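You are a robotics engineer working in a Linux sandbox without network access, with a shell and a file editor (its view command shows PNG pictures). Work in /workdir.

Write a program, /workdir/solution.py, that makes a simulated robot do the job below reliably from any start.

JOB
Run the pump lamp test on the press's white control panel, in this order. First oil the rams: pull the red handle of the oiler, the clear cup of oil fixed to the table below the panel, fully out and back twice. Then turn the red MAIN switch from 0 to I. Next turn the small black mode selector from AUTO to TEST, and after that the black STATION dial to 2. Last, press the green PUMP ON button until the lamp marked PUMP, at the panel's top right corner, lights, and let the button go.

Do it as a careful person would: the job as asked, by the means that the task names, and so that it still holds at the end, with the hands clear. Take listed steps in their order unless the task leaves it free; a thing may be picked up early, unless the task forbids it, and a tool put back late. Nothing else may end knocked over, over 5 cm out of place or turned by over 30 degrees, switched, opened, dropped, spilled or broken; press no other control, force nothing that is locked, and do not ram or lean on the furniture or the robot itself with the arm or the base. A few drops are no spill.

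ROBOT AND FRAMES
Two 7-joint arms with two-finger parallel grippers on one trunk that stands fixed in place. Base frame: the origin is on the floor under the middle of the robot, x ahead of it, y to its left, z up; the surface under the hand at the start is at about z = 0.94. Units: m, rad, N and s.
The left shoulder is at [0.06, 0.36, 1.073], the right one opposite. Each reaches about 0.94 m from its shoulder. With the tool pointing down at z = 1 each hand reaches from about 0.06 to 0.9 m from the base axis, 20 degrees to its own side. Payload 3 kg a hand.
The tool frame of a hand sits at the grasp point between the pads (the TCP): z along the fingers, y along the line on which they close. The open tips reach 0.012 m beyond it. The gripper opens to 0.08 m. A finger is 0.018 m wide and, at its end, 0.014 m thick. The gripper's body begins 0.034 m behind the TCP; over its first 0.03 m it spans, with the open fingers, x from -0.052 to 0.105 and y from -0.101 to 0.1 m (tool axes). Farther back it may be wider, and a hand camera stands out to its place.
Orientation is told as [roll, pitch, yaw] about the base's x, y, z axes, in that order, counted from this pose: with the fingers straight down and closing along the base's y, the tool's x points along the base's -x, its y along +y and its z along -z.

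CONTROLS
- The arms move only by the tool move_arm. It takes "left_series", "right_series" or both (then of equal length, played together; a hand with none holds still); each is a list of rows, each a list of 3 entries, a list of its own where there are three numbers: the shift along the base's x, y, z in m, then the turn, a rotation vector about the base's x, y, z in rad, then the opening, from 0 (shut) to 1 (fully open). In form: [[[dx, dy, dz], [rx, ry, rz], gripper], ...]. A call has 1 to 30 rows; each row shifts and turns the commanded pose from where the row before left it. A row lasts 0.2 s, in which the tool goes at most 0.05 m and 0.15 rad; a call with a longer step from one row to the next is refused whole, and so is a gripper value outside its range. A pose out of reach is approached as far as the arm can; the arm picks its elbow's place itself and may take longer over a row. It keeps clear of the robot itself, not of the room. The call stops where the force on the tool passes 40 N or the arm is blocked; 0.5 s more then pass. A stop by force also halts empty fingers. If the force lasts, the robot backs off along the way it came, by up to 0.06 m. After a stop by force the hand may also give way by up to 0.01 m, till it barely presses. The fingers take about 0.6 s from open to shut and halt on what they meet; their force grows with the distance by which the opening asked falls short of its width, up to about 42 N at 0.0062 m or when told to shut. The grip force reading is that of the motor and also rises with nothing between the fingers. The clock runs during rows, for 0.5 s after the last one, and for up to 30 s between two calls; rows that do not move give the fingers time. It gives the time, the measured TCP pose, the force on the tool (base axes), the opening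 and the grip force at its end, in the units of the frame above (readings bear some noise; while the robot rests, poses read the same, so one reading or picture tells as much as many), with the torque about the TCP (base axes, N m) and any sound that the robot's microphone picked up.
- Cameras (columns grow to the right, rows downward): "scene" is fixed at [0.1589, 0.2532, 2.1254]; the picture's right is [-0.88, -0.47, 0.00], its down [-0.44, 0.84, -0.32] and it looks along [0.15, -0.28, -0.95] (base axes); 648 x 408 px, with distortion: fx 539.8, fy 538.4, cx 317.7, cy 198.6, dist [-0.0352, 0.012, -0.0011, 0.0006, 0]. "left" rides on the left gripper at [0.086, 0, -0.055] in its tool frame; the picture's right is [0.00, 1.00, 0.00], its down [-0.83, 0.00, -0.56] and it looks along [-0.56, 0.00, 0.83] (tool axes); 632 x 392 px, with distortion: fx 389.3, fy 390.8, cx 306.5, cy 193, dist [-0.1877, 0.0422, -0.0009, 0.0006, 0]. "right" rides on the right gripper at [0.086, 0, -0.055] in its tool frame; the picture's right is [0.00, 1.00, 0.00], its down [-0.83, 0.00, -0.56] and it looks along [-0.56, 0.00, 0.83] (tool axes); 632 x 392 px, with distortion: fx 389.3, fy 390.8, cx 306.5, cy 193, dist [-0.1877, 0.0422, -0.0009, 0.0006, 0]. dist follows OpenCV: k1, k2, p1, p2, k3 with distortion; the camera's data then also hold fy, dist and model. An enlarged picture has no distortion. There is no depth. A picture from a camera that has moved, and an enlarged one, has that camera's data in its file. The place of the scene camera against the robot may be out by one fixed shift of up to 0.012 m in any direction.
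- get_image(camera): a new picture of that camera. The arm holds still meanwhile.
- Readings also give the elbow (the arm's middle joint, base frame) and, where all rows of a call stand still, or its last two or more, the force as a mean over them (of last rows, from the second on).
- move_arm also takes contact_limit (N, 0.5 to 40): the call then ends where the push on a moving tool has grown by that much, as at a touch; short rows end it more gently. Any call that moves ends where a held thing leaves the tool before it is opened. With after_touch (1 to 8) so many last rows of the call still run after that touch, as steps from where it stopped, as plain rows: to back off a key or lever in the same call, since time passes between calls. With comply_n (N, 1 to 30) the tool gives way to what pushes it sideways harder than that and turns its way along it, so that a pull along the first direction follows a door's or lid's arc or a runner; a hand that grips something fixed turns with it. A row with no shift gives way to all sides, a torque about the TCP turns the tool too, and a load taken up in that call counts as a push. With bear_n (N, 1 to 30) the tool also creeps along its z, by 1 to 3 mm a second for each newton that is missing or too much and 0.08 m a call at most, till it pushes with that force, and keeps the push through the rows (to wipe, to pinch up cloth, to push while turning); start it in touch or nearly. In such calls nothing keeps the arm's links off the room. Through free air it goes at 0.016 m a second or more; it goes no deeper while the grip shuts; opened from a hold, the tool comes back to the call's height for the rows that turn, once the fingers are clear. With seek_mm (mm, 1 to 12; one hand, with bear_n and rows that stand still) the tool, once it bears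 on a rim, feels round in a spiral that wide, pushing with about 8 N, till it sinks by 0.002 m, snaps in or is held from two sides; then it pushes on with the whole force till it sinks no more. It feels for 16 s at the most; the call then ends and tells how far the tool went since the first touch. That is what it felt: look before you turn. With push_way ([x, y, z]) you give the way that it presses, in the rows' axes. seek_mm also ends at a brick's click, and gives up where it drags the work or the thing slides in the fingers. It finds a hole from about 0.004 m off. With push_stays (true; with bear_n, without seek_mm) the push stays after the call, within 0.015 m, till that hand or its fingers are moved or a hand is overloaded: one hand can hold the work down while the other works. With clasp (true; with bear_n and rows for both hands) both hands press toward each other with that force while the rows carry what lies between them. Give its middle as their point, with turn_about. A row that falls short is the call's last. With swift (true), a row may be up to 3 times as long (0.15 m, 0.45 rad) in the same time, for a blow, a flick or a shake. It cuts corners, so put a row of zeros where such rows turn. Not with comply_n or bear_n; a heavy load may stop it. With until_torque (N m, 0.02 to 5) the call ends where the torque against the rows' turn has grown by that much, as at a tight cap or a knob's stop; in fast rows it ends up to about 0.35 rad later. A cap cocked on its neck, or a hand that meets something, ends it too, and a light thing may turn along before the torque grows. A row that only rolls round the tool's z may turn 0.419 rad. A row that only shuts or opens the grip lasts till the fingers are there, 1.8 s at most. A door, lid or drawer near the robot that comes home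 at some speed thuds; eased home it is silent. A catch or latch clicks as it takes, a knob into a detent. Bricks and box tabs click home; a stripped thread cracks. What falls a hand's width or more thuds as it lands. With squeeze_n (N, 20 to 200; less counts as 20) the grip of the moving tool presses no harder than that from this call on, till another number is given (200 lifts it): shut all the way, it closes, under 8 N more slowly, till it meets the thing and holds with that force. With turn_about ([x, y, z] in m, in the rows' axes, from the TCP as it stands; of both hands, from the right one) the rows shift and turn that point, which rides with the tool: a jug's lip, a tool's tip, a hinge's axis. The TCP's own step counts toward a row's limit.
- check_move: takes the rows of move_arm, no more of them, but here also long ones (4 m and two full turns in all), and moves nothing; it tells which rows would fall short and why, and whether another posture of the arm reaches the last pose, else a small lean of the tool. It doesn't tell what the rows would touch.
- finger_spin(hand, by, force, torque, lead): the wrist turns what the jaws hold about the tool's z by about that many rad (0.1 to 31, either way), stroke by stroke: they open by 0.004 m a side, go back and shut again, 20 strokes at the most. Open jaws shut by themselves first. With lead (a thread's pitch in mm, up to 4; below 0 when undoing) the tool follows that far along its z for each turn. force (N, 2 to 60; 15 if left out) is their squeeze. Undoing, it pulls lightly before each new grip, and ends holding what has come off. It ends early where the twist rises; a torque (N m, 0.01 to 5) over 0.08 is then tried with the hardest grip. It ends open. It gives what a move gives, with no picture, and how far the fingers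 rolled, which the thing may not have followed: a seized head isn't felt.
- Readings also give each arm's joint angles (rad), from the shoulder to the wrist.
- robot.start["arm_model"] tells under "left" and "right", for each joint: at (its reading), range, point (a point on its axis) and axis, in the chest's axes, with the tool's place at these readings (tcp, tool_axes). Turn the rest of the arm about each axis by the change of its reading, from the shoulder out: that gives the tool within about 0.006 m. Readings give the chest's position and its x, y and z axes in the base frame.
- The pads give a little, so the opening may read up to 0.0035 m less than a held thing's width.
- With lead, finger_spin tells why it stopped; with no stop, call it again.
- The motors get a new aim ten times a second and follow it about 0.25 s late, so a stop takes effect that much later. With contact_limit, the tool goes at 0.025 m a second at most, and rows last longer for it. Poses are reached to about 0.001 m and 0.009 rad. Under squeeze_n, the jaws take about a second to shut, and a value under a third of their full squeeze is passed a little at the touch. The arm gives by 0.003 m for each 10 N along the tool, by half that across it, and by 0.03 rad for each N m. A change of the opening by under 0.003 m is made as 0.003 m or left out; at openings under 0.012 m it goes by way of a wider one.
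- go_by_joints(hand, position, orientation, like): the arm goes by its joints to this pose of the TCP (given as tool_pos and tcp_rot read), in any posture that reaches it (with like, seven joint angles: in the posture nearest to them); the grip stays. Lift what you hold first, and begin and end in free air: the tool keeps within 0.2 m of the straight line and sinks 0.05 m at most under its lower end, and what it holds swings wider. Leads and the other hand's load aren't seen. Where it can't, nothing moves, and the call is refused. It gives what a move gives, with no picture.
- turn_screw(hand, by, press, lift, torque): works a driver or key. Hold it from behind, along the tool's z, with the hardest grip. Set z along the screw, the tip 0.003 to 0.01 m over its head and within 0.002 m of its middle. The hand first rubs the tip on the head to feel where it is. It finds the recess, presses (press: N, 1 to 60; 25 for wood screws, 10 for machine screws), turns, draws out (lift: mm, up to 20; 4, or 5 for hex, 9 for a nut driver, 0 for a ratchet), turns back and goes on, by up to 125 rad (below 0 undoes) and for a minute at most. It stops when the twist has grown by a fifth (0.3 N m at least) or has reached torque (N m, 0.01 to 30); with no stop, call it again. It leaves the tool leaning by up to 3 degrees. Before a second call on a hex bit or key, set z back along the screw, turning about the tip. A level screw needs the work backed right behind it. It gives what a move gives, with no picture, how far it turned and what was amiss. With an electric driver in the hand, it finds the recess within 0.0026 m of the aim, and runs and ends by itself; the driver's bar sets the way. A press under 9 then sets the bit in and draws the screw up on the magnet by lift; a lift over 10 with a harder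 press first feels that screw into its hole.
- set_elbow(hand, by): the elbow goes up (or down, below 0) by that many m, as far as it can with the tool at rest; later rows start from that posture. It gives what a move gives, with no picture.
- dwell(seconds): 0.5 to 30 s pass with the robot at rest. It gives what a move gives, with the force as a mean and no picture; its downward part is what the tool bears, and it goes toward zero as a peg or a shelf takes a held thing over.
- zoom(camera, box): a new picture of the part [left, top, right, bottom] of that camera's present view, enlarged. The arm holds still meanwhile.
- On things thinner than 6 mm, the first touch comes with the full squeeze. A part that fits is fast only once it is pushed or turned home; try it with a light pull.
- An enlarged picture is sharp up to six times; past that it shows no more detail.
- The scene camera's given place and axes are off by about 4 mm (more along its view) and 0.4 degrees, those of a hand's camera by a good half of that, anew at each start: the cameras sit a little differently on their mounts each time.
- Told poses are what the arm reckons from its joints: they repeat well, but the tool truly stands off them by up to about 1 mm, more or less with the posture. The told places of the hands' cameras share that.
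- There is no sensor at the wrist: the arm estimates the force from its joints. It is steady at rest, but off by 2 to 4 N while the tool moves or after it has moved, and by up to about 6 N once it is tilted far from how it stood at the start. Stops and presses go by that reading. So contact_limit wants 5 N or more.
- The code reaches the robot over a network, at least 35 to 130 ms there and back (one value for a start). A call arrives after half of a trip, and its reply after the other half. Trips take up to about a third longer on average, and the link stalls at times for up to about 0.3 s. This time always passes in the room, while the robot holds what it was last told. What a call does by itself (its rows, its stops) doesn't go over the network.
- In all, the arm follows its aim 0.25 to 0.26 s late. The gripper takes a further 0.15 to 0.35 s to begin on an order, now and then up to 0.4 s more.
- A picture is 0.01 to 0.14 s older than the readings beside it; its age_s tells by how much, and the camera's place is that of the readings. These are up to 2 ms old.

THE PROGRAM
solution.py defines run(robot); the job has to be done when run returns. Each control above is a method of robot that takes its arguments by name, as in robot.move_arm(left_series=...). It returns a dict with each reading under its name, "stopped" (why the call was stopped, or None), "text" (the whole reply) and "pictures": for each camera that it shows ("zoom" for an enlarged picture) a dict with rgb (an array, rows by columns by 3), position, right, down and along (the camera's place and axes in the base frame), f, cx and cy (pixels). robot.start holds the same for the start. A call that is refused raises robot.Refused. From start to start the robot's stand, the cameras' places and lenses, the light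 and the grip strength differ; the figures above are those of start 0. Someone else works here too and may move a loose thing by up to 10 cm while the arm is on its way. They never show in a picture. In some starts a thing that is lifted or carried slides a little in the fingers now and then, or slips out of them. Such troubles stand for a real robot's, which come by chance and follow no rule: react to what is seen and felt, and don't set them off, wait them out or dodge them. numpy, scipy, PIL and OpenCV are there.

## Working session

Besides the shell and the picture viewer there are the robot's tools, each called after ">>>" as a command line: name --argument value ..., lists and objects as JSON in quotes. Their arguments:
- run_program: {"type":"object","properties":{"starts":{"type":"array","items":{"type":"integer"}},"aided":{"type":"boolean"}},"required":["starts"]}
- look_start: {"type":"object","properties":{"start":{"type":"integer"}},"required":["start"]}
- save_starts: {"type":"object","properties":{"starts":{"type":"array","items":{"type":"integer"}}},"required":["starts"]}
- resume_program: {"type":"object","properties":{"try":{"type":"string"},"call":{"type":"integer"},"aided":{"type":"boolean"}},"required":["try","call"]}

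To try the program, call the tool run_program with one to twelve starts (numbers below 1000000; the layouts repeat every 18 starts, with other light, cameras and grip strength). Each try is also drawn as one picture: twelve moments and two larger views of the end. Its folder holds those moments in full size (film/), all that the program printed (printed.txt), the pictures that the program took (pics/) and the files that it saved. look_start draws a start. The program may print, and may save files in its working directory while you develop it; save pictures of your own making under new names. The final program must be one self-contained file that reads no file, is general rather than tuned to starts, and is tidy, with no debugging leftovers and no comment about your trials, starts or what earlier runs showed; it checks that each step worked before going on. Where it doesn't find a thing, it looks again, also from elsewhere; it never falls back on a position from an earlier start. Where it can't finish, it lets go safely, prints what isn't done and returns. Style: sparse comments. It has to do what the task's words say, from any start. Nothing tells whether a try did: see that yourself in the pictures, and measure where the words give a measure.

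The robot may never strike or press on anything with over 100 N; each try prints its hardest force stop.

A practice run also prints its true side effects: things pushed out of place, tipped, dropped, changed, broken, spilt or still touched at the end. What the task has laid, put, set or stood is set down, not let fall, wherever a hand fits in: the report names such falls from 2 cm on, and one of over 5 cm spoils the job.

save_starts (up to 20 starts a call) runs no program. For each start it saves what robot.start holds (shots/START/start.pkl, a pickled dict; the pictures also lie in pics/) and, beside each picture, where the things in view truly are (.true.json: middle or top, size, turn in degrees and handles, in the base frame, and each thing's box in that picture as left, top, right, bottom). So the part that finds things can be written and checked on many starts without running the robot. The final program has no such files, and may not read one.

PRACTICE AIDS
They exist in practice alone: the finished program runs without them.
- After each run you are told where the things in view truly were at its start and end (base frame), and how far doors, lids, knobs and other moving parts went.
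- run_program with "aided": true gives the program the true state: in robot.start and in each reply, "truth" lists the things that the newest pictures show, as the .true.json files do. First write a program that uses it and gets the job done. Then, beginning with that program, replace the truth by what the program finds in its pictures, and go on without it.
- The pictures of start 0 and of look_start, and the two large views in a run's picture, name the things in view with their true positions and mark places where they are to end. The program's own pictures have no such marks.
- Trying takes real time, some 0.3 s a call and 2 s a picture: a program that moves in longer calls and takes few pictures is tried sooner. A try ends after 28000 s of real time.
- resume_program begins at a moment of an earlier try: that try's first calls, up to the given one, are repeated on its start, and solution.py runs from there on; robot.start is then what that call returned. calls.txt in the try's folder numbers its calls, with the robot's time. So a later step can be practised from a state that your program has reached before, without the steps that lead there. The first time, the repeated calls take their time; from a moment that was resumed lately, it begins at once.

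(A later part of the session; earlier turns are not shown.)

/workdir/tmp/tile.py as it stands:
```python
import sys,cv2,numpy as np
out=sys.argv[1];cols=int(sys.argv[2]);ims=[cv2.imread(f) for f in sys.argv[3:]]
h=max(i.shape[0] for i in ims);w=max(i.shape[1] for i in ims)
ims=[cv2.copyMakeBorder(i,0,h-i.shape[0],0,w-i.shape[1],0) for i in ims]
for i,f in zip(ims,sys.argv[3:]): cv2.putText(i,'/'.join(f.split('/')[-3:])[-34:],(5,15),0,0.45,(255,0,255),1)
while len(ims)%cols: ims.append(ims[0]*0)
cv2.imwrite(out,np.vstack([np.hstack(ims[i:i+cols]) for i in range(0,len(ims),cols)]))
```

View /workdir/runs/010_start21/film.png

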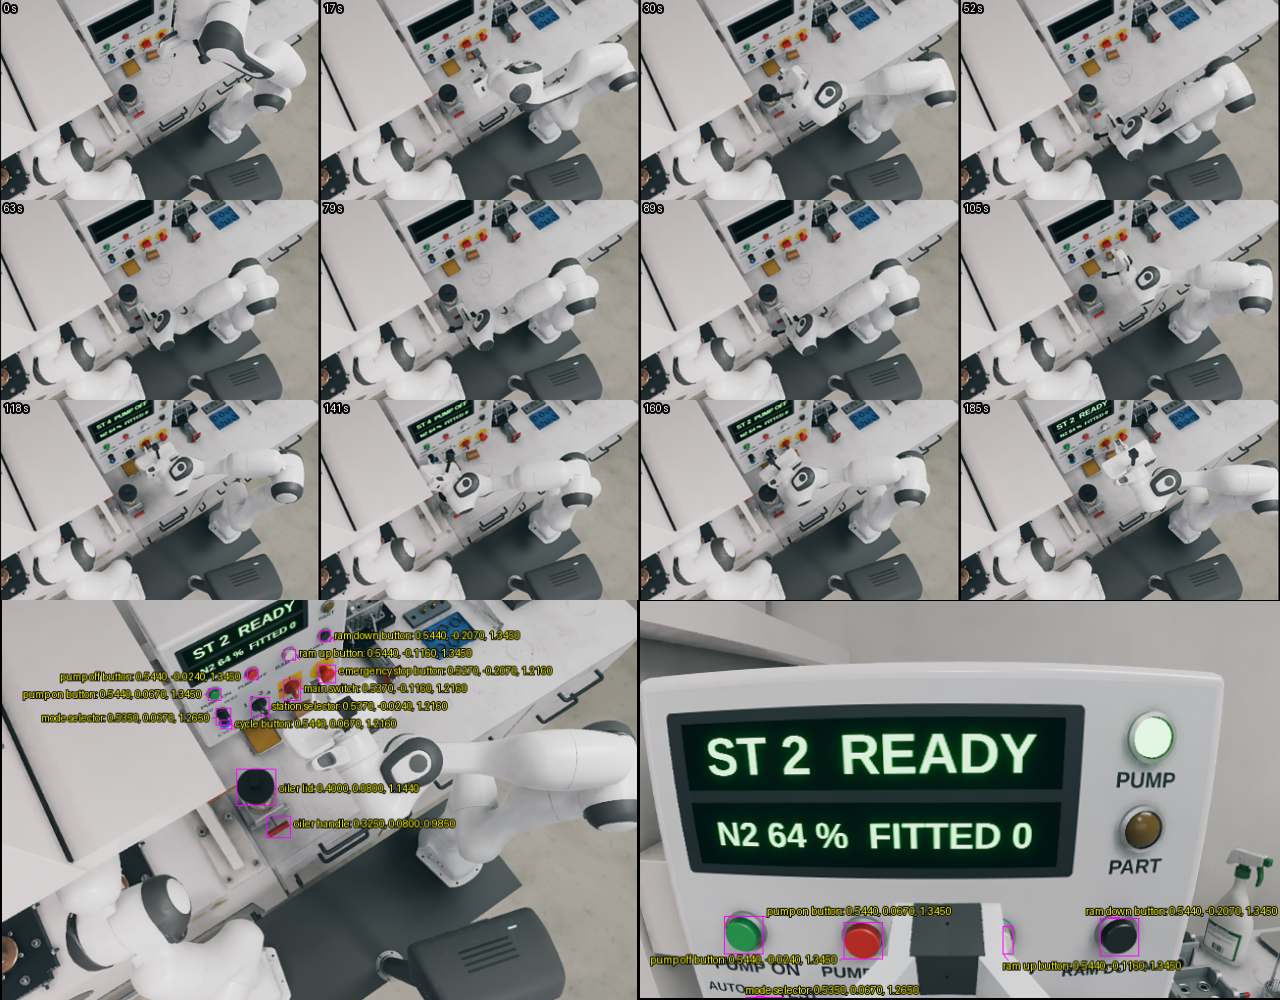

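```bash
cd /workdir; cut -c1-260 runs/010_start21/log.txt; python3 tmp/tile.py tmp/o1.png 4 runs/010_start21/v*.png
```

```text
  . t 1.6 [ 0.3065 -0.1375  1.4901] [180.  90.   0.] F [0.2, 0.0, 0.0] T [0.01, 0.02, 0.0] w 0.0363 g 0.0000 q [ 0.65 -0.29  0.06  1.21  0.02  2.22  0.71]  
  . t 3.1 [ 0.2972 -0.1177  1.4898] [-179.7   70.     0.6] F [-0.9, -1.0, -0.7] T [0.12, -0.31, 0.11] w 0.0363 g 0.0000 q [ 0.66 -0.5   0.18  1.5  -0.18  1.88  0.74]  
  . t 4.1 [ 0.2967 -0.118   1.49  ] [-179.7   70.     0.6] F [-0.7, -0.8, 0.2] T [0.09, -0.13, 0.07] w 0.0363 g 0.0000 q [ 0.66 -0.5   0.18  1.5  -0.18  1.88  0.74]  
view 0
  . t 5.5 [ 0.286  -0.187   1.4499] [-179.7   70.     0. ] F [2.1, 2.2, -0.6] T [-0.19, 0.09, -0.04] w 0.0363 g 0.1000 q [ 0.66 -0.74  0.08  1.8  -0.18  1.81  0.66]  
  . t 6.5 [ 0.286  -0.187   1.4501] [180.   70.1  -0.3] F [0.3, 2.3, -0.3] T [-0.2, -0.09, 0.0] w 0.0363 g 0.0000 q [ 0.66 -0.73  0.08  1.79 -0.18  1.81  0.66]  
view 1
panel -0.0483 0.5481 [0.0446 1.283 ] -0.3589 0.5495 236 [([0.1151, 1.2175]), ([0.1151, 1.2175])]
  . t 11.8 [ 0.3282 -0.1466  1.408 ] [-146.3   89.8  123.6] F [1.5, -1.0, 1.2] T [0.09, 0.11, 0.15] w 0.0363 g 0.1000 q [ 1.13 -0.5  -0.27  1.65 -0.14  1.97 -0.73]  
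  . t 15.0 [ 0.3281 -0.1164  1.3679] [ -0.6  79.9 -11.2] F [-0.3, -0.5, -0.9] T [-0.05, -0.18, 0.14] w 0.0363 g 0.0000 q [ 1.48 -0.62 -0.37  1.84 -0.4   1.82 -1.9 ]  
  . t 17.1 [ 0.3488 -0.0577  1.3379] [ 0.2 39.9  5.2] F [-0.6, 0.2, 0.8] T [0.02, -0.22, -0.13] w 0.0363 g 0.1000 q [ 1.45 -0.75 -0.23  2.28 -0.99  1.3  -1.85]  
  . t 19.1 [ 0.3793 -0.0578  1.3275] [-0.   0.  -0.3] F [-1.5, 4.0, 0.3] T [0.07, -0.1, -0.35] w 0.0363 g 0.1000 q [ 1.24 -0.73 -0.09  2.54 -1.73  1.2  -1.31]  
  . t 20.1 [ 0.3792 -0.0577  1.3275] [-0.  -0.  -0.5] F [-0.9, 3.9, 0.5] T [0.15, -0.09, -0.36] w 0.0363 g 0.0000 q [ 1.24 -0.73 -0.09  2.54 -1.73  1.2  -1.31]  
view 2
  . t 23.2 [ 0.38   -0.077   1.2972] [70.2 -0.1  4.6] F [-1.1, 2.1, 1.1] T [0.09, -0.03, -0.05] w 0.0363 g 0.0000 q [ 1.3  -0.84 -0.21  2.67 -1.86  1.14 -0.05]  
  . t 24.2 [ 0.38   -0.0768  1.2973] [70.  -0.   4.6] F [-1.1, 2.2, 1.0] T [0.09, -0.04, -0.06] w 0.0363 g 0.0000 q [ 1.3  -0.84 -0.21  2.67 -1.85  1.14 -0.06]  
view 3
  . t 29.7 [0.3797 0.0007 1.2882] [-70.2   0.3  11.5] F [0.2, 2.4, -1.2] T [0.15, -0.39, -0.3] w 0.0363 g 0.1000 q [ 1.12 -0.61 -0.04  2.53 -1.86  0.94 -2.37]  
  . t 30.7 [0.3796 0.0007 1.2883] [-70.1   0.3  11.5] F [-0.3, 2.3, -0.7] T [0.1, -0.3, -0.32] w 0.0363 g 0.1000 q [ 1.12 -0.61 -0.04  2.53 -1.86  0.94 -2.36]  
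view 4
calibration 0.0473 0.5493 [ 0.001   0.0017 -0.0003 -0.0005 -0.0009 -0.0033] 1152
knob [  0.1115   1.2156 -81.4305   0.0172   0.0345   0.016    0.0047] 247 3
knob [ 0.0247  1.2147 59.9413  0.0192  0.0303  0.0191  0.0051] 637 3
knob [ -0.0668   1.2641 -40.1472   0.0135   0.0303   0.0132   0.005 ] 505 3
knob [  0.1159   1.2147 -90.6334   0.0212   0.031    0.0208   0.0049] 642 3
labels ('0', 'I') [0.77   0.9629] [-89.2159  -0.1586]
labels ('AUTO', 'TEST') [0.8934 0.9488] [-54.6634  54.4176]
labels ('1', '2', '3', '4') [0.7915 0.9484 0.8168 0.863 ] [-61.115  -20.3127  20.3909  60.2934]
found ((Knob(spot=([0.1159, 1.2147]), angle=(-90.6333566260455), radius=(0.021180235346845887), height=(0.03096664037611393)), (-0.15856368294633683)), (Knob(spot=([-0.0668,  1.2641]), angle=(-40.147174594513295), radius=(0.013468474633832597), height=(0.03029
  . t 40.3 [ 0.2787 -0.0454  1.2481] [ 0.1 49.7 10. ] F [0.1, 1.8, -0.2] T [0.05, -0.12, -0.17] w 0.0363 g 0.0000 q [ 1.31 -0.81 -0.07  2.49 -0.72  1.18 -1.87]  
  . t 41.3 [ 0.2789 -0.0453  1.2481] [-0.  49.7 10.1] F [-0.3, 1.9, 0.0] T [-0.02, -0.11, -0.17] w 0.0363 g 0.0000 q [ 1.31 -0.81 -0.07  2.49 -0.72  1.18 -1.87]  
view 5
  . t 42.7 [0.2688 0.035  1.2472] [ 0.1 50.5  4.9] F [0.6, 2.1, -1.5] T [-0.11, -0.16, -0.2] w 0.0363 g 0.1000 q [ 1.29 -0.52  0.02  2.28 -0.68  1.21 -1.72]  
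  . t 43.7 [0.269 0.035 1.247] [ 0.2 50.4  5.1] F [0.6, 1.2, -2.0] T [-0.09, -0.33, -0.01] w 0.0363 g 0.1000 q [ 1.29 -0.53  0.02  2.28 -0.68  1.21 -1.72]  
view 6
handle [ 0.3151  0.0807  0.9822 -0.033   0.0638  0.0171] 339 2
  . t 45.8 [0.2549 0.0811 1.0917] [ 0.2 37.8 -0. ] F [-0.3, 0.9, -1.4] T [0.05, -0.4, -0.03] w 0.0363 g 0.2000 q [ 1.23 -0.25  0.18  2.43 -1.03  1.07 -1.15]  
  . t 46.8 [0.2547 0.081  1.0917] [ 0.1 37.9 -0.1] F [0.0, 1.7, -0.5] T [-0.01, -0.27, -0.11] w 0.0363 g 0.0000 q [ 1.23 -0.25  0.18  2.43 -1.02  1.07 -1.16]  
view 7
  . t 50.5 [0.2524 0.061  1.0518] [-90.4  38.    0.2] F [-2.0, 3.6, -1.0] T [-0.03, -0.48, -0.15] w 0.0363 g 0.0000 q [ 1.27 -0.25  0.13  2.52 -1.09  1.02 -2.64]  
  . t 51.5 [0.2525 0.061  1.052 ] [-90.1  38.1   0.2] F [-1.5, 3.9, -1.0] T [-0.02, -0.47, -0.17] w 0.0363 g 0.0000 q [ 1.27 -0.25  0.13  2.52 -1.09  1.02 -2.64]  
view 8
handle [ 0.3149  0.08    0.9841 -0.0734  0.064   0.0173] 682 2
  . t 52.9 [0.2787 0.0607 1.0117] [-90.1  38.   -0.3] F [-2.1, 2.0, -0.1] T [-0.04, -0.29, -0.1] w 0.0363 g 0.0000 q [ 1.22 -0.15  0.1   2.53 -1.19  0.95 -2.54]  
  . t 54.8 [0.3145 0.0606 0.9848] [-89.6  37.7  -0. ] F [-0.3, 1.4, -1.9] T [0.0, -0.3, -0.02] w 0.0363 g 0.0000 q [ 1.17 -0.07  0.06  2.51 -1.31  0.88 -2.48]  
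  . t 56.1 [0.3146 0.061  0.9841] [-89.6  37.8  -0. ] F [-1.3, 1.3, -1.5] T [0.03, -0.34, -0.05] w 0.0232 g 0.1000 q [ 1.17 -0.06  0.06  2.5  -1.31  0.88 -2.48]  
  . t 57.1 [0.3147 0.061  0.9843] [-89.6  37.8  -0. ] F [-0.8, 1.1, -0.8] T [-0.01, -0.32, -0.01] w 0.0193 g 0.7000 q [ 1.17 -0.06  0.06  2.5  -1.31  0.88 -2.48]  
  . t 58.9 [0.315  0.0608 0.9847] [-89.8  37.7  -0.1] F [0.7, -0.7, 1.5] T [0.04, -0.23, 0.03] w 0.0177 g 17.0000 q [ 1.17 -0.07  0.06  2.5  -1.31  0.88 -2.48]  
  . t 59.9 [0.315  0.0608 0.9847] [-89.8  37.7  -0.1] F [0.7, -0.7, 1.1] T [0.08, -0.39, 0.0] w 0.0175 g 29.0000 q [ 1.17 -0.07  0.06  2.5  -1.31  0.88 -2.48]  
  . t 61.1 [0.3094 0.0612 0.9847] [-89.8  37.7  -0.1] F [9.8, 4.0, -0.5] T [0.09, -0.09, -0.07] w 0.0175 g 28.6000 q [ 1.17 -0.07  0.07  2.51 -1.3   0.88 -2.48]  
pull 0.0056 9.0940 0.0175
  . t 62.1 [0.3069 0.0611 0.9848] [-89.9  37.7  -0.1] F [9.4, 4.1, -0.3] T [-0.02, -0.12, -0.13] w 0.0175 g 28.8000 q [ 1.18 -0.07  0.08  2.51 -1.3   0.89 -2.48]  
pull 0.0081 8.6938 0.0175
  . t 63.1 [0.3045 0.0609 0.9846] [-89.9  37.7  -0.1] F [11.1, 4.8, -1.1] T [0.0, -0.16, 0.01] w 0.0175 g 29.1000 q [ 1.18 -0.08  0.08  2.51 -1.29  0.89 -2.47]  
pull 0.0105 10.3929 0.0175
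  . t 64.1 [0.3022 0.0609 0.9847] [-89.9  37.7  -0.1] F [11.3, 4.4, -0.7] T [0.0, -0.21, -0.1] w 0.0175 g 29.1000 q [ 1.18 -0.08  0.08  2.52 -1.29  0.9  -2.47]  
pull 0.0128 10.5935 0.0175
  . t 65.1 [0.2993 0.061  0.9848] [-89.9  37.7  -0.1] F [13.1, 4.1, -0.9] T [-0.06, -0.36, -0.02] w 0.0175 g 29.1000 q [ 1.18 -0.08  0.09  2.52 -1.29  0.9  -2.47]  
pull 0.0157 12.3938 0.0175
  . t 66.1 [0.2971 0.061  0.9846] [-89.9  37.7  -0.1] F [14.9, 4.7, -0.5] T [-0.12, -0.09, 0.03] w 0.0175 g 29.5000 q [ 1.18 -0.08  0.09  2.52 -1.28  0.91 -2.47]  
pull 0.0179 14.1931 0.0175
  . t 67.1 [0.2948 0.0611 0.9847] [-89.9  37.7  -0.3] F [14.2, 3.9, -1.7] T [0.1, -0.47, 0.06] w 0.0175 g 29.4000 q [ 1.19 -0.08  0.1   2.52 -1.28  0.91 -2.47]  
pull 0.0202 13.4941 0.0175
  . t 68.2 [0.292  0.0609 0.9847] [-89.9  37.7  -0.3] F [15.7, 5.6, -2.0] T [0.11, -0.49, -0.05] w 0.0175 g 28.9000 q [ 1.19 -0.08  0.1   2.52 -1.27  0.91 -2.47]  
pull 0.0230 14.9919 0.0175
  . t 69.2 [0.289  0.0611 0.9846] [-89.9  37.7  -0.3] F [17.0, 5.2, -1.6] T [0.14, -0.24, 0.12] w 0.0175 g 28.9000 q [ 1.19 -0.09  0.1   2.52 -1.27  0.92 -2.46]  
pull 0.0260 16.2924 0.0175
  . t 70.2 [0.2871 0.0609 0.9845] [-89.9  37.7  -0.3] F [19.7, 6.2, -1.2] T [0.13, -0.26, 0.08] w 0.0175 g 29.2000 q [ 1.2  -0.09  0.11  2.53 -1.26  0.92 -2.46]  
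pull 0.0279 18.9911 0.0175
  . t 71.2 [0.2842 0.0609 0.9847] [-89.9  37.7  -0.3] F [20.5, 6.7, 0.9] T [-0.07, -0.11, -0.1] w 0.0175 g 29.3000 q [ 1.2  -0.09  0.11  2.53 -1.26  0.92 -2.46]  
pull 0.0308 19.7905 0.0175
  . t 72.2 [0.2815 0.0609 0.9848] [-89.9  37.6  -0.2] F [21.5, 5.9, 0.7] T [0.09, -0.17, 0.04] w 0.0175 g 28.7000 q [ 1.2  -0.09  0.12  2.53 -1.25  0.93 -2.46]  ['heard: thud']
pull 0.0335 20.7915 0.0175
  . t 73.2 [0.2798 0.061  0.9846] [-90.   37.6  -0.3] F [24.3, 7.7, 0.5] T [-0.16, -0.25, 0.06] w 0.0175 g 28.3000 q [ 1.2  -0.09  0.12  2.53 -1.25  0.93 -2.46]  
pull 0.0352 23.5892 0.0175
  . t 74.2 [0.2798 0.061  0.9846] [-90.   37.6  -0.4] F [31.2, 10.9, 0.3] T [-0.2, -0.21, 0.01] w 0.0175 g 29.0000 q [ 1.2  -0.09  0.12  2.53 -1.25  0.93 -2.46]  
pull 0.0352 30.4851 0.0175
  . t 76.4 [0.3057 0.0608 0.9848] [-89.9  37.6  -0.2] F [6.9, 4.0, -1.0] T [-0.35, -0.18, -0.12] w 0.0175 g 29.5000 q [ 1.16 -0.07  0.09  2.51 -1.3   0.89 -2.48]  
back 0.0093 [6.9, 4.0, -1.0]
  . t 77.6 [0.3147 0.0609 0.9848] [-90.   37.6  -0.2] F [3.4, 1.6, 0.0] T [-0.15, -0.64, -0.21] w 0.0175 g 28.6000 q [ 1.15 -0.06  0.08  2.5  -1.31  0.88 -2.48]  
back 0.0003 [3.4, 1.6, 0.0]
  . t 78.8 [0.3078 0.0609 0.9849] [-89.9  37.6  -0.1] F [8.7, 6.4, -1.3] T [-0.21, -0.27, -0.25] w 0.0175 g 29.1000 q [ 1.16 -0.07  0.09  2.51 -1.3   0.89 -2.48]  
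pull 0.0069 5.2938 0.0175
  . t 79.8 [0.3053 0.0608 0.9847] [-89.9  37.6  -0.1] F [11.5, 5.8, 0.5] T [-0.13, -0.01, -0.2] w 0.0175 g 28.9000 q [ 1.16 -0.07  0.09  2.51 -1.3   0.89 -2.48]  
pull 0.0094 8.0946 0.0175
  . t 80.8 [0.3031 0.0609 0.985 ] [-89.9  37.6  -0.1] F [12.1, 4.2, -1.1] T [0.01, -0.38, -0.15] w 0.0175 g 29.2000 q [ 1.16 -0.08  0.1   2.52 -1.29  0.9  -2.47]  
pull 0.0116 8.6967 0.0175
  . t 81.8 [0.3005 0.0609 0.9849] [-89.9  37.6  -0.1] F [13.4, 5.6, -0.5] T [-0.34, -0.01, -0.18] w 0.0175 g 28.6000 q [ 1.17 -0.08  0.1   2.52 -1.29  0.9  -2.47]  
pull 0.0142 9.9949 0.0175
  . t 82.8 [0.2976 0.061  0.9849] [-89.9  37.6  -0.1] F [12.9, 6.1, -1.5] T [-0.22, -0.4, -0.14] w 0.0175 g 29.1000 q [ 1.17 -0.08  0.11  2.52 -1.28  0.9  -2.47]  
pull 0.0171 9.4942 0.0175
  . t 83.8 [0.2952 0.0609 0.9848] [-89.9  37.6  -0.2] F [14.6, 4.9, 0.0] T [-0.09, -0.24, -0.01] w 0.0175 g 28.3000 q [ 1.17 -0.08  0.11  2.52 -1.28  0.91 -2.47]  
pull 0.0195 11.1958 0.0175
  . t 84.8 [0.2931 0.0609 0.9847] [-89.9  37.6  -0.2] F [14.7, 5.6, -0.7] T [-0.04, -0.43, -0.08] w 0.0175 g 29.1000 q [ 1.18 -0.08  0.11  2.52 -1.27  0.91 -2.47]  
pull 0.0216 11.2949 0.0175
  . t 85.8 [0.2904 0.0609 0.9848] [-89.9  37.6  -0.2] F [16.4, 5.9, 0.9] T [-0.09, -0.17, -0.06] w 0.0175 g 28.9000 q [ 1.18 -0.09  0.12  2.52 -1.27  0.92 -2.47]  
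pull 0.0243 12.9945 0.0175
  . t 86.8 [0.288  0.0608 0.9849] [-90.   37.6  -0.3] F [18.6, 5.0, 1.2] T [-0.04, 0.02, 0.05] w 0.0175 g 29.2000 q [ 1.18 -0.09  0.12  2.53 -1.26  0.92 -2.46]  
pull 0.0267 15.1956 0.0175
  . t 87.8 [0.2857 0.0607 0.9848] [-90.   37.6  -0.3] F [19.0, 5.7, 0.2] T [0.01, -0.21, -0.06] w 0.0175 g 28.7000 q [ 1.18 -0.09  0.12  2.53 -1.26  0.92 -2.46]  
pull 0.0290 15.5947 0.0175
  . t 88.9 [0.2827 0.0608 0.9847] [-90.   37.6  -0.3] F [20.5, 5.2, -0.2] T [0.0, -0.22, 0.06] w 0.0175 g 28.7000 q [ 1.19 -0.09  0.13  2.53 -1.25  0.93 -2.46]  
pull 0.0320 17.0954 0.0175
  . t 89.9 [0.2805 0.0607 0.9847] [-90.   37.6  -0.3] F [21.5, 5.8, -0.4] T [0.11, -0.23, 0.07] w 0.0175 g 28.7000 q [ 1.19 -0.09  0.13  2.53 -1.25  0.93 -2.46]  ['heard: thud']
pull 0.0342 18.0946 0.0175
  . t 90.9 [0.2801 0.0607 0.9847] [-90.   37.6  -0.4] F [26.5, 8.1, -0.9] T [0.08, -0.35, 0.06] w 0.0175 g 28.5000 q [ 1.19 -0.09  0.13  2.53 -1.25  0.93 -2.46]  
pull 0.0346 23.0917 0.0175
  . t 93.1 [0.3072 0.061  0.9848] [-90.   37.6  -0.3] F [5.2, 4.4, -1.1] T [-0.15, -0.7, -0.21] w 0.0175 g 29.1000 q [ 1.15 -0.07  0.1   2.51 -1.3   0.89 -2.48]  
back 0.0075 [5.2, 4.4, -1.1]
  . t 94.1 [0.3135 0.061  0.9847] [-90.   37.6  -0.3] F [2.4, 2.4, -0.5] T [0.0, -0.75, -0.16] w 0.0175 g 28.7000 q [ 1.14 -0.07  0.1   2.5  -1.31  0.88 -2.48]  
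back 0.0012 [2.4, 2.4, -0.5]
  . t 95.1 [0.3149 0.0608 0.985 ] [-90.   37.6  -0.3] F [1.7, 2.4, 0.2] T [-0.2, -0.38, -0.29] w 0.0175 g 29.0000 q [ 1.14 -0.06  0.09  2.5  -1.31  0.88 -2.48]  
back -0.0002 [1.7, 2.4, 0.2]
  . t 97.0 [0.3149 0.0608 0.985 ] [-90.   37.6  -0.2] F [-2.4, 3.1, -1.5] T [-0.04, -0.49, -0.29] w 0.0355 g 0.1000 q [ 1.14 -0.06  0.09  2.5  -1.31  0.88 -2.48]  
  . t 98.4 [0.2778 0.0605 1.0119] [-90.   37.6  -0.2] F [-0.5, 2.0, -0.4] T [0.05, -0.15, -0.17] w 0.0355 g 0.0000 q [ 1.18 -0.16  0.15  2.53 -1.19  0.95 -2.54]  
  . t 99.3 [0.2516 0.0617 1.0532] [-89.7  38.3   0.3] F [-0.6, 2.3, -0.1] T [0.04, -0.18, -0.15] w 0.0355 g 0.1000 q [ 1.22 -0.26  0.18  2.52 -1.07  1.01 -2.64]  
  . t 101.6 [ 0.2804 -0.055   1.2371] [-44.9  30.4  10.2] F [-1.5, 2.3, -1.9] T [0.06, -0.47, -0.1] w 0.0355 g 0.1000 q [ 1.17 -0.91  0.07  2.69 -1.02  1.   -2.45]  
  . t 104.0 [ 0.4285 -0.1159  1.2151] [-90.5  -0.3   0.3] F [-1.8, 3.6, -0.8] T [0.16, -0.18, -0.27] w 0.0355 g 0.1000 q [ 0.84 -0.71 -0.02  2.76 -1.99  0.92 -2.54]  
  . t 105.0 [ 0.4705 -0.1159  1.2146] [-91.1  -0.1  -0.3] F [-3.3, 4.5, -1.2] T [0.07, -0.4, -0.49] w 0.0355 g 0.1000 q [ 0.82 -0.59 -0.09  2.66 -2.08  0.9  -2.5 ]  
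  . t 106.0 [ 0.4705 -0.1159  1.2145] [-91.1  -0.1  -0.3] F [-2.0, 5.2, -0.9] T [0.0, -0.45, -0.45] w 0.0355 g 0.1000 q [ 0.82 -0.59 -0.09  2.66 -2.08  0.9  -2.5 ]  
view 9
knob [  0.1158   1.2148 -90.4436   0.0211   0.0305   0.0209   0.0056] 997 4
  . t 108.3 [ 0.4972 -0.1153  1.2147] [-90.3  -0.    0.2] F [-2.2, 3.4, -0.1] T [0.09, -0.26, -0.31] w 0.0355 g 0.1000 q [ 0.81 -0.52 -0.13  2.6  -2.14  0.86 -2.45]  
  . t 109.7 [ 0.5208 -0.115   1.2144] [-90.3   0.1   0.2] F [-2.1, 3.4, 0.6] T [0.02, -0.01, -0.41] w 0.0355 g 0.0000 q [ 0.79 -0.46 -0.15  2.54 -2.19  0.84 -2.42]  
  . t 111.1 [ 0.5208 -0.1149  1.2143] [-90.3   0.1   0.2] F [-2.1, 3.5, 0.6] T [0.02, -0.01, -0.4] w 0.0175 g 0.0000 q [ 0.79 -0.46 -0.15  2.54 -2.19  0.84 -2.42]  
  . t 112.1 [ 0.5208 -0.1149  1.2148] [-90.3  -0.    0.2] F [-1.8, 3.6, 1.4] T [0.1, -0.17, -0.4] w 0.0138 g 0.1000 q [ 0.79 -0.46 -0.15  2.54 -2.19  0.84 -2.42]  
  . t 113.7 [ 0.5205 -0.1148  1.2159] [-90.1  -0.    0.3] F [-1.6, 3.7, 2.1] T [0.3, -0.45, -0.38] w 0.0120 g 17.4000 q [ 0.79 -0.46 -0.15  2.54 -2.19  0.84 -2.42]  
  . t 114.7 [ 0.5205 -0.1148  1.2159] [-90.1   0.1   0.2] F [-1.9, 4.2, 2.2] T [0.21, -0.28, -0.63] w 0.0120 g 17.9000 q [ 0.79 -0.46 -0.15  2.54 -2.18  0.84 -2.42]  
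  . t 118.3 [ 0.5207 -0.1157  1.2164] [-0.3 -0.3  0. ] F [-3.9, -1.1, 4.8] T [0.04, -0.04, -0.21] w 0.0120 g 17.7000 q [ 1.02 -0.49 -0.35  2.56 -2.2   0.92 -0.91]  ['heard: click']
  . t 120.2 [ 0.5207 -0.1157  1.2164] [-0.3 -0.3 -0. ] F [-2.2, 2.8, -0.7] T [0.03, -0.19, -0.27] w 0.0360 g 0.0000 q [ 1.02 -0.49 -0.35  2.56 -2.2   0.92 -0.91]  
  . t 121.4 [ 0.4808 -0.1145  1.2141] [-0.3 -0.3 -0.1] F [-1.4, 3.1, 0.5] T [0.16, -0.21, -0.26] w 0.0360 g 0.1000 q [ 1.02 -0.59 -0.27  2.65 -2.13  0.98 -0.95]  
  . t 122.4 [ 0.4706 -0.1156  1.2149] [ 0.  -0.  -0.1] F [0.2, 3.4, 1.3] T [0.08, -0.02, -0.28] w 0.0360 g 0.0000 q [ 1.02 -0.62 -0.26  2.68 -2.1   0.98 -0.96]  
  . t 123.4 [ 0.4707 -0.1157  1.2148] [-0.   0.1 -0.1] F [0.1, 3.4, 1.4] T [0.09, -0.01, -0.28] w 0.0360 g 0.0000 q [ 1.02 -0.62 -0.26  2.67 -2.1   0.98 -0.96]  
view 10
pointer Knob(spot=([0.1161, 1.2148]), angle=(-0.276058322794635), radius=(0.02114463844959814), height=(0.0305064730285163))
  . t 125.5 [0.4288 0.067  1.2644] [-40.4   0.3  -0. ] F [-1.5, 1.7, -0.4] T [0.11, -0.33, -0.12] w 0.0360 g 0.0000 q [ 1.12 -0.24  0.01  2.26 -1.76  1.18 -1.79]  
  . t 126.5 [0.4708 0.0672 1.2641] [-40.3   0.2   0.2] F [-2.2, 3.5, -1.3] T [0.04, -0.35, -0.37] w 0.0360 g 0.1000 q [ 1.07 -0.18 -0.03  2.2  -1.82  1.1  -1.77]  
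  . t 127.6 [0.471  0.0671 1.2639] [-40.3   0.2   0.2] F [-2.6, 3.4, -1.0] T [0.04, -0.33, -0.37] w 0.0360 g 0.0000 q [ 1.07 -0.18 -0.03  2.2  -1.82  1.1  -1.77]  
view 11
knob [ -0.0665   1.2643 -40.0562   0.0133   0.0302   0.0132   0.0056] 769 4
  . t 129.5 [0.4972 0.067  1.2639] [-39.8  -0.1   0.2] F [-1.0, 2.8, -1.1] T [0.04, -0.37, -0.25] w 0.0360 g 0.1000 q [ 1.04 -0.14 -0.05  2.16 -1.86  1.06 -1.75]  
  . t 130.9 [0.5208 0.0666 1.2646] [-39.8  -0.1  -0.5] F [-2.5, 3.4, -0.5] T [0.07, -0.31, -0.43] w 0.0360 g 0.1000 q [ 1.02 -0.1  -0.07  2.11 -1.87  1.02 -1.75]  
  . t 132.1 [0.5209 0.0668 1.2644] [-39.9  -0.   -0.4] F [-2.5, 3.5, -0.6] T [0.07, -0.33, -0.43] w 0.0180 g 0.0000 q [ 1.02 -0.1  -0.07  2.11 -1.87  1.02 -1.75]  
  . t 133.1 [0.5209 0.0668 1.2644] [-39.9  -0.   -0.3] F [-2.5, 3.5, -0.6] T [0.07, -0.31, -0.44] w 0.0139 g 0.0000 q [ 1.02 -0.1  -0.07  2.11 -1.87  1.02 -1.75]  
  . t 134.6 [0.5209 0.0665 1.2646] [-39.8   0.1  -0.2] F [-2.3, 3.4, -0.6] T [0.15, -0.26, -0.34] w 0.0120 g 17.5000 q [ 1.02 -0.1  -0.07  2.11 -1.87  1.02 -1.75]  
  . t 136.2 [0.5209 0.0665 1.2646] [-39.8   0.1  -0.2] F [-2.4, 3.6, -0.6] T [0.12, -0.19, -0.44] w 0.0120 g 29.2000 q [ 1.02 -0.1  -0.07  2.11 -1.87  1.02 -1.75]  
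  . t 139.4 [0.5209 0.0669 1.2646] [40.   0.2  0.1] F [-1.2, 2.8, -0.3] T [0.01, -0.32, -0.05] w 0.0120 g 29.0000 q [ 1.   -0.1  -0.05  2.11 -1.87  1.01 -0.36]  ['heard: click']
  . t 140.6 [0.5209 0.0669 1.2647] [40.   0.2  0.1] F [-1.1, 2.4, -0.4] T [0.01, -0.25, -0.11] w 0.0360 g 0.1000 q [ 1.   -0.1  -0.05  2.11 -1.87  1.01 -0.36]  
  . t 141.8 [0.4813 0.0664 1.2642] [40.   0.2  0.1] F [-3.8, 4.4, -2.5] T [0.17, -0.43, -0.51] w 0.0360 g 0.0000 q [ 1.12 -0.17 -0.09  2.19 -1.84  1.09 -0.37]  
  . t 142.8 [0.4711 0.0674 1.2643] [39.9  0.1  0. ] F [-0.2, 2.3, -0.8] T [0.2, -0.27, -0.23] w 0.0360 g 0.0000 q [ 1.12 -0.18 -0.07  2.2  -1.82  1.11 -0.37]  
  . t 143.8 [0.4712 0.0673 1.2642] [39.9  0.1  0.1] F [-0.3, 2.4, -0.8] T [0.2, -0.26, -0.22] w 0.0360 g 0.0000 q [ 1.12 -0.18 -0.07  2.2  -1.82  1.11 -0.37]  
view 12
pointer Knob(spot=([-0.0664,  1.2643]), angle=(39.90746543124391), radius=(0.013323093742634962), height=(0.030248189580046714))
  . t 145.4 [ 0.4281 -0.0242  1.2147] [60.2 -0.1  0.2] F [-2.1, 2.6, -0.8] T [0.11, -0.19, -0.24] w 0.0360 g 0.1000 q [ 1.13 -0.45 -0.09  2.57 -1.9   1.14  0.09]  
  . t 146.4 [ 0.4721 -0.0248  1.215 ] [60.1 -0.  -0.2] F [-1.9, 1.6, -0.2] T [0.05, -0.22, -0.17] w 0.0360 g 0.1000 q [ 1.08 -0.37 -0.15  2.48 -1.97  1.07  0.11]  
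  . t 147.4 [ 0.4721 -0.0248  1.215 ] [60.   0.1 -0.2] F [-0.8, 2.1, -0.8] T [0.01, -0.24, -0.16] w 0.0360 g 0.2000 q [ 1.08 -0.37 -0.15  2.48 -1.97  1.08  0.11]  
view 13
knob [ 0.0247  1.2149 59.304   0.0192  0.0301  0.0192  0.0055] 1002 4
  . t 149.3 [ 0.4968 -0.0243  1.2146] [59.3 -0.1 -0.2] F [-2.2, 4.4, -1.6] T [0.07, -0.42, -0.46] w 0.0360 g 0.2000 q [ 1.06 -0.32 -0.18  2.44 -2.01  1.04  0.12]  
  . t 150.9 [ 0.5217 -0.0237  1.215 ] [59.   0.2  0.2] F [-1.8, 5.5, -1.5] T [0.07, -0.32, -0.43] w 0.0360 g 0.0000 q [ 1.03 -0.27 -0.21  2.38 -2.05  0.98  0.13]  
  . t 152.3 [ 0.5215 -0.0238  1.2151] [59.   0.2  0.2] F [-1.8, 5.2, -1.6] T [0.08, -0.33, -0.4] w 0.0180 g 0.1000 q [ 1.03 -0.27 -0.21  2.38 -2.05  0.98  0.13]  
  . t 153.9 [ 0.5215 -0.0238  1.2151] [59.   0.2  0.2] F [-1.8, 5.3, -1.6] T [0.08, -0.32, -0.42] w 0.0139 g 0.1000 q [ 1.03 -0.27 -0.21  2.38 -2.05  0.98  0.13]  
  . t 155.5 [ 0.5214 -0.0236  1.2152] [59.1  0.2  0.2] F [-2.3, 4.9, -1.2] T [0.12, -0.25, -0.4] w 0.0120 g 17.3000 q [ 1.03 -0.27 -0.21  2.38 -2.05  0.98  0.13]  
  . t 156.5 [ 0.5214 -0.0236  1.2152] [59.1  0.2  0.2] F [-2.4, 4.9, -1.3] T [0.14, -0.36, -0.45] w 0.0120 g 17.8000 q [ 1.03 -0.27 -0.21  2.38 -2.05  0.98  0.13]  
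  . t 159.8 [ 0.5217 -0.0247  1.2148] [-20.3   0.3  -0.2] F [-1.0, 1.5, -1.4] T [0.15, -0.25, -0.52] w 0.0120 g 17.8000 q [ 0.96 -0.26 -0.14  2.38 -2.04  0.97 -1.25]  ['heard: click, click']
  . t 161.2 [ 0.5212 -0.0236  1.2159] [-20.3   0.3  -0.1] F [-2.8, 3.0, -1.7] T [0.17, -0.35, -0.26] w 0.0360 g 0.0000 q [ 0.96 -0.26 -0.14  2.38 -2.03  0.97 -1.25]  
  . t 162.4 [ 0.4817 -0.024   1.2155] [-20.3   0.3   0. ] F [0.2, 2.5, -2.2] T [0.18, -0.47, -0.21] w 0.0360 g 0.0000 q [ 0.98 -0.35 -0.08  2.46 -1.97  1.03 -1.28]  
  . t 163.6 [ 0.4715 -0.024   1.2148] [-20.5  -0.2  -0.1] F [-0.9, 4.6, -1.2] T [0.11, -0.36, -0.42] w 0.0360 g 0.0000 q [ 0.99 -0.36 -0.06  2.48 -1.96  1.05 -1.28]  
  . t 164.6 [ 0.4715 -0.0239  1.2146] [-20.6  -0.1   0. ] F [-0.9, 4.7, -1.1] T [0.11, -0.36, -0.43] w 0.0360 g 0.1000 q [ 0.99 -0.36 -0.06  2.48 -1.96  1.05 -1.28]  
view 14
pointer Knob(spot=([0.025, 1.215]), angle=(-20.471026818207633), radius=(0.01921953322528791), height=(0.030145735113390332))
  . t 166.2 [ 0.4214 -0.0243  1.2146] [-20.6  -0.1  -0. ] F [0.4, 2.7, 1.6] T [0.11, -0.19, -0.27] w 0.0360 g 0.0000 q [ 1.05 -0.46 -0.01  2.57 -1.87  1.13 -1.32]  
  . t 168.6 [ 0.3883 -0.0841  1.4482] [  0.2 -20.    0.5] F [0.7, 2.4, 0.0] T [0.16, -0.25, -0.21] w 0.0360 g 0.1000 q [ 1.04 -0.78 -0.03  2.44 -2.04  1.09 -1.26]  
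  . t 169.6 [ 0.3887 -0.0845  1.4478] [  0.2 -20.1   0.3] F [1.4, 2.4, 0.0] T [0.18, -0.27, -0.18] w 0.0360 g 0.2000 q [ 1.04 -0.78 -0.03  2.44 -2.05  1.09 -1.26]  
view 15
labels ['PUMP'] [0.9005] [0.1601]
labels ['PUMP'] [0.8987] [-179.4559]
  . t 171.4 [ 0.3887 -0.0845  1.4478] [  0.2 -20.1   0.3] F [1.3, 2.3, 0.0] T [0.19, -0.27, -0.19] w 0.0000 g 22.7000 q [ 1.04 -0.78 -0.03  2.44 -2.05  1.09 -1.26]  
  . t 173.4 [0.4717 0.0667 1.3457] [ 0.3 -0.  -0.1] F [-0.6, 2.7, 0.4] T [0.16, -0.23, -0.27] w 0.0000 g 22.2000 q [ 1.06 -0.23 -0.02  2.08 -1.74  1.06 -1.25]  
  . t 174.7 [0.5123 0.0674 1.3438] [-0.2  0.2 -0.1] F [-2.5, 3.1, 0.1] T [0.0, -0.18, -0.3] w 0.0000 g 22.9000 q [ 1.02 -0.16 -0.06  2.01 -1.76  0.99 -1.25]  
  . t 178.5 [0.53   0.0671 1.3439] [-0.2  0.1 -0.1] F [-4.8, 1.5, -1.4] T [0.01, -0.36, -0.22] w 0.0000 g 22.7000 q [ 1.   -0.13 -0.08  1.97 -1.78  0.95 -1.24] STOP stopped in row 16 (right hand): the force on the tool changed by as much as was asked; the comm
  . t 182.0 [0.4812 0.0669 1.3436] [-0.1  0.1  0.1] F [-0.5, 4.1, 0.1] T [0.1, -0.21, -0.44] w 0.0000 g 22.1000 q [ 1.03 -0.22 -0.01  2.07 -1.74  1.04 -1.25]  
  . t 184.0 [ 0.3897 -0.0855  1.4466] [ -0.1 -20.1   0.2] F [1.2, 4.6, 0.3] T [0.26, -0.16, -0.34] w 0.0000 g 23.0000 q [ 0.96 -0.78  0.01  2.44 -2.03  1.05 -1.24]  
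  . t 185.0 [ 0.3896 -0.085   1.447 ] [  0.  -20.1   0. ] F [-0.5, 5.2, 0.1] T [0.17, -0.2, -0.41] w 0.0000 g 22.4000 q [ 0.96 -0.77  0.02  2.44 -2.03  1.06 -1.24]  
view 16
lamp [0.2148 1.4839] 0.37401792 1.287785
```

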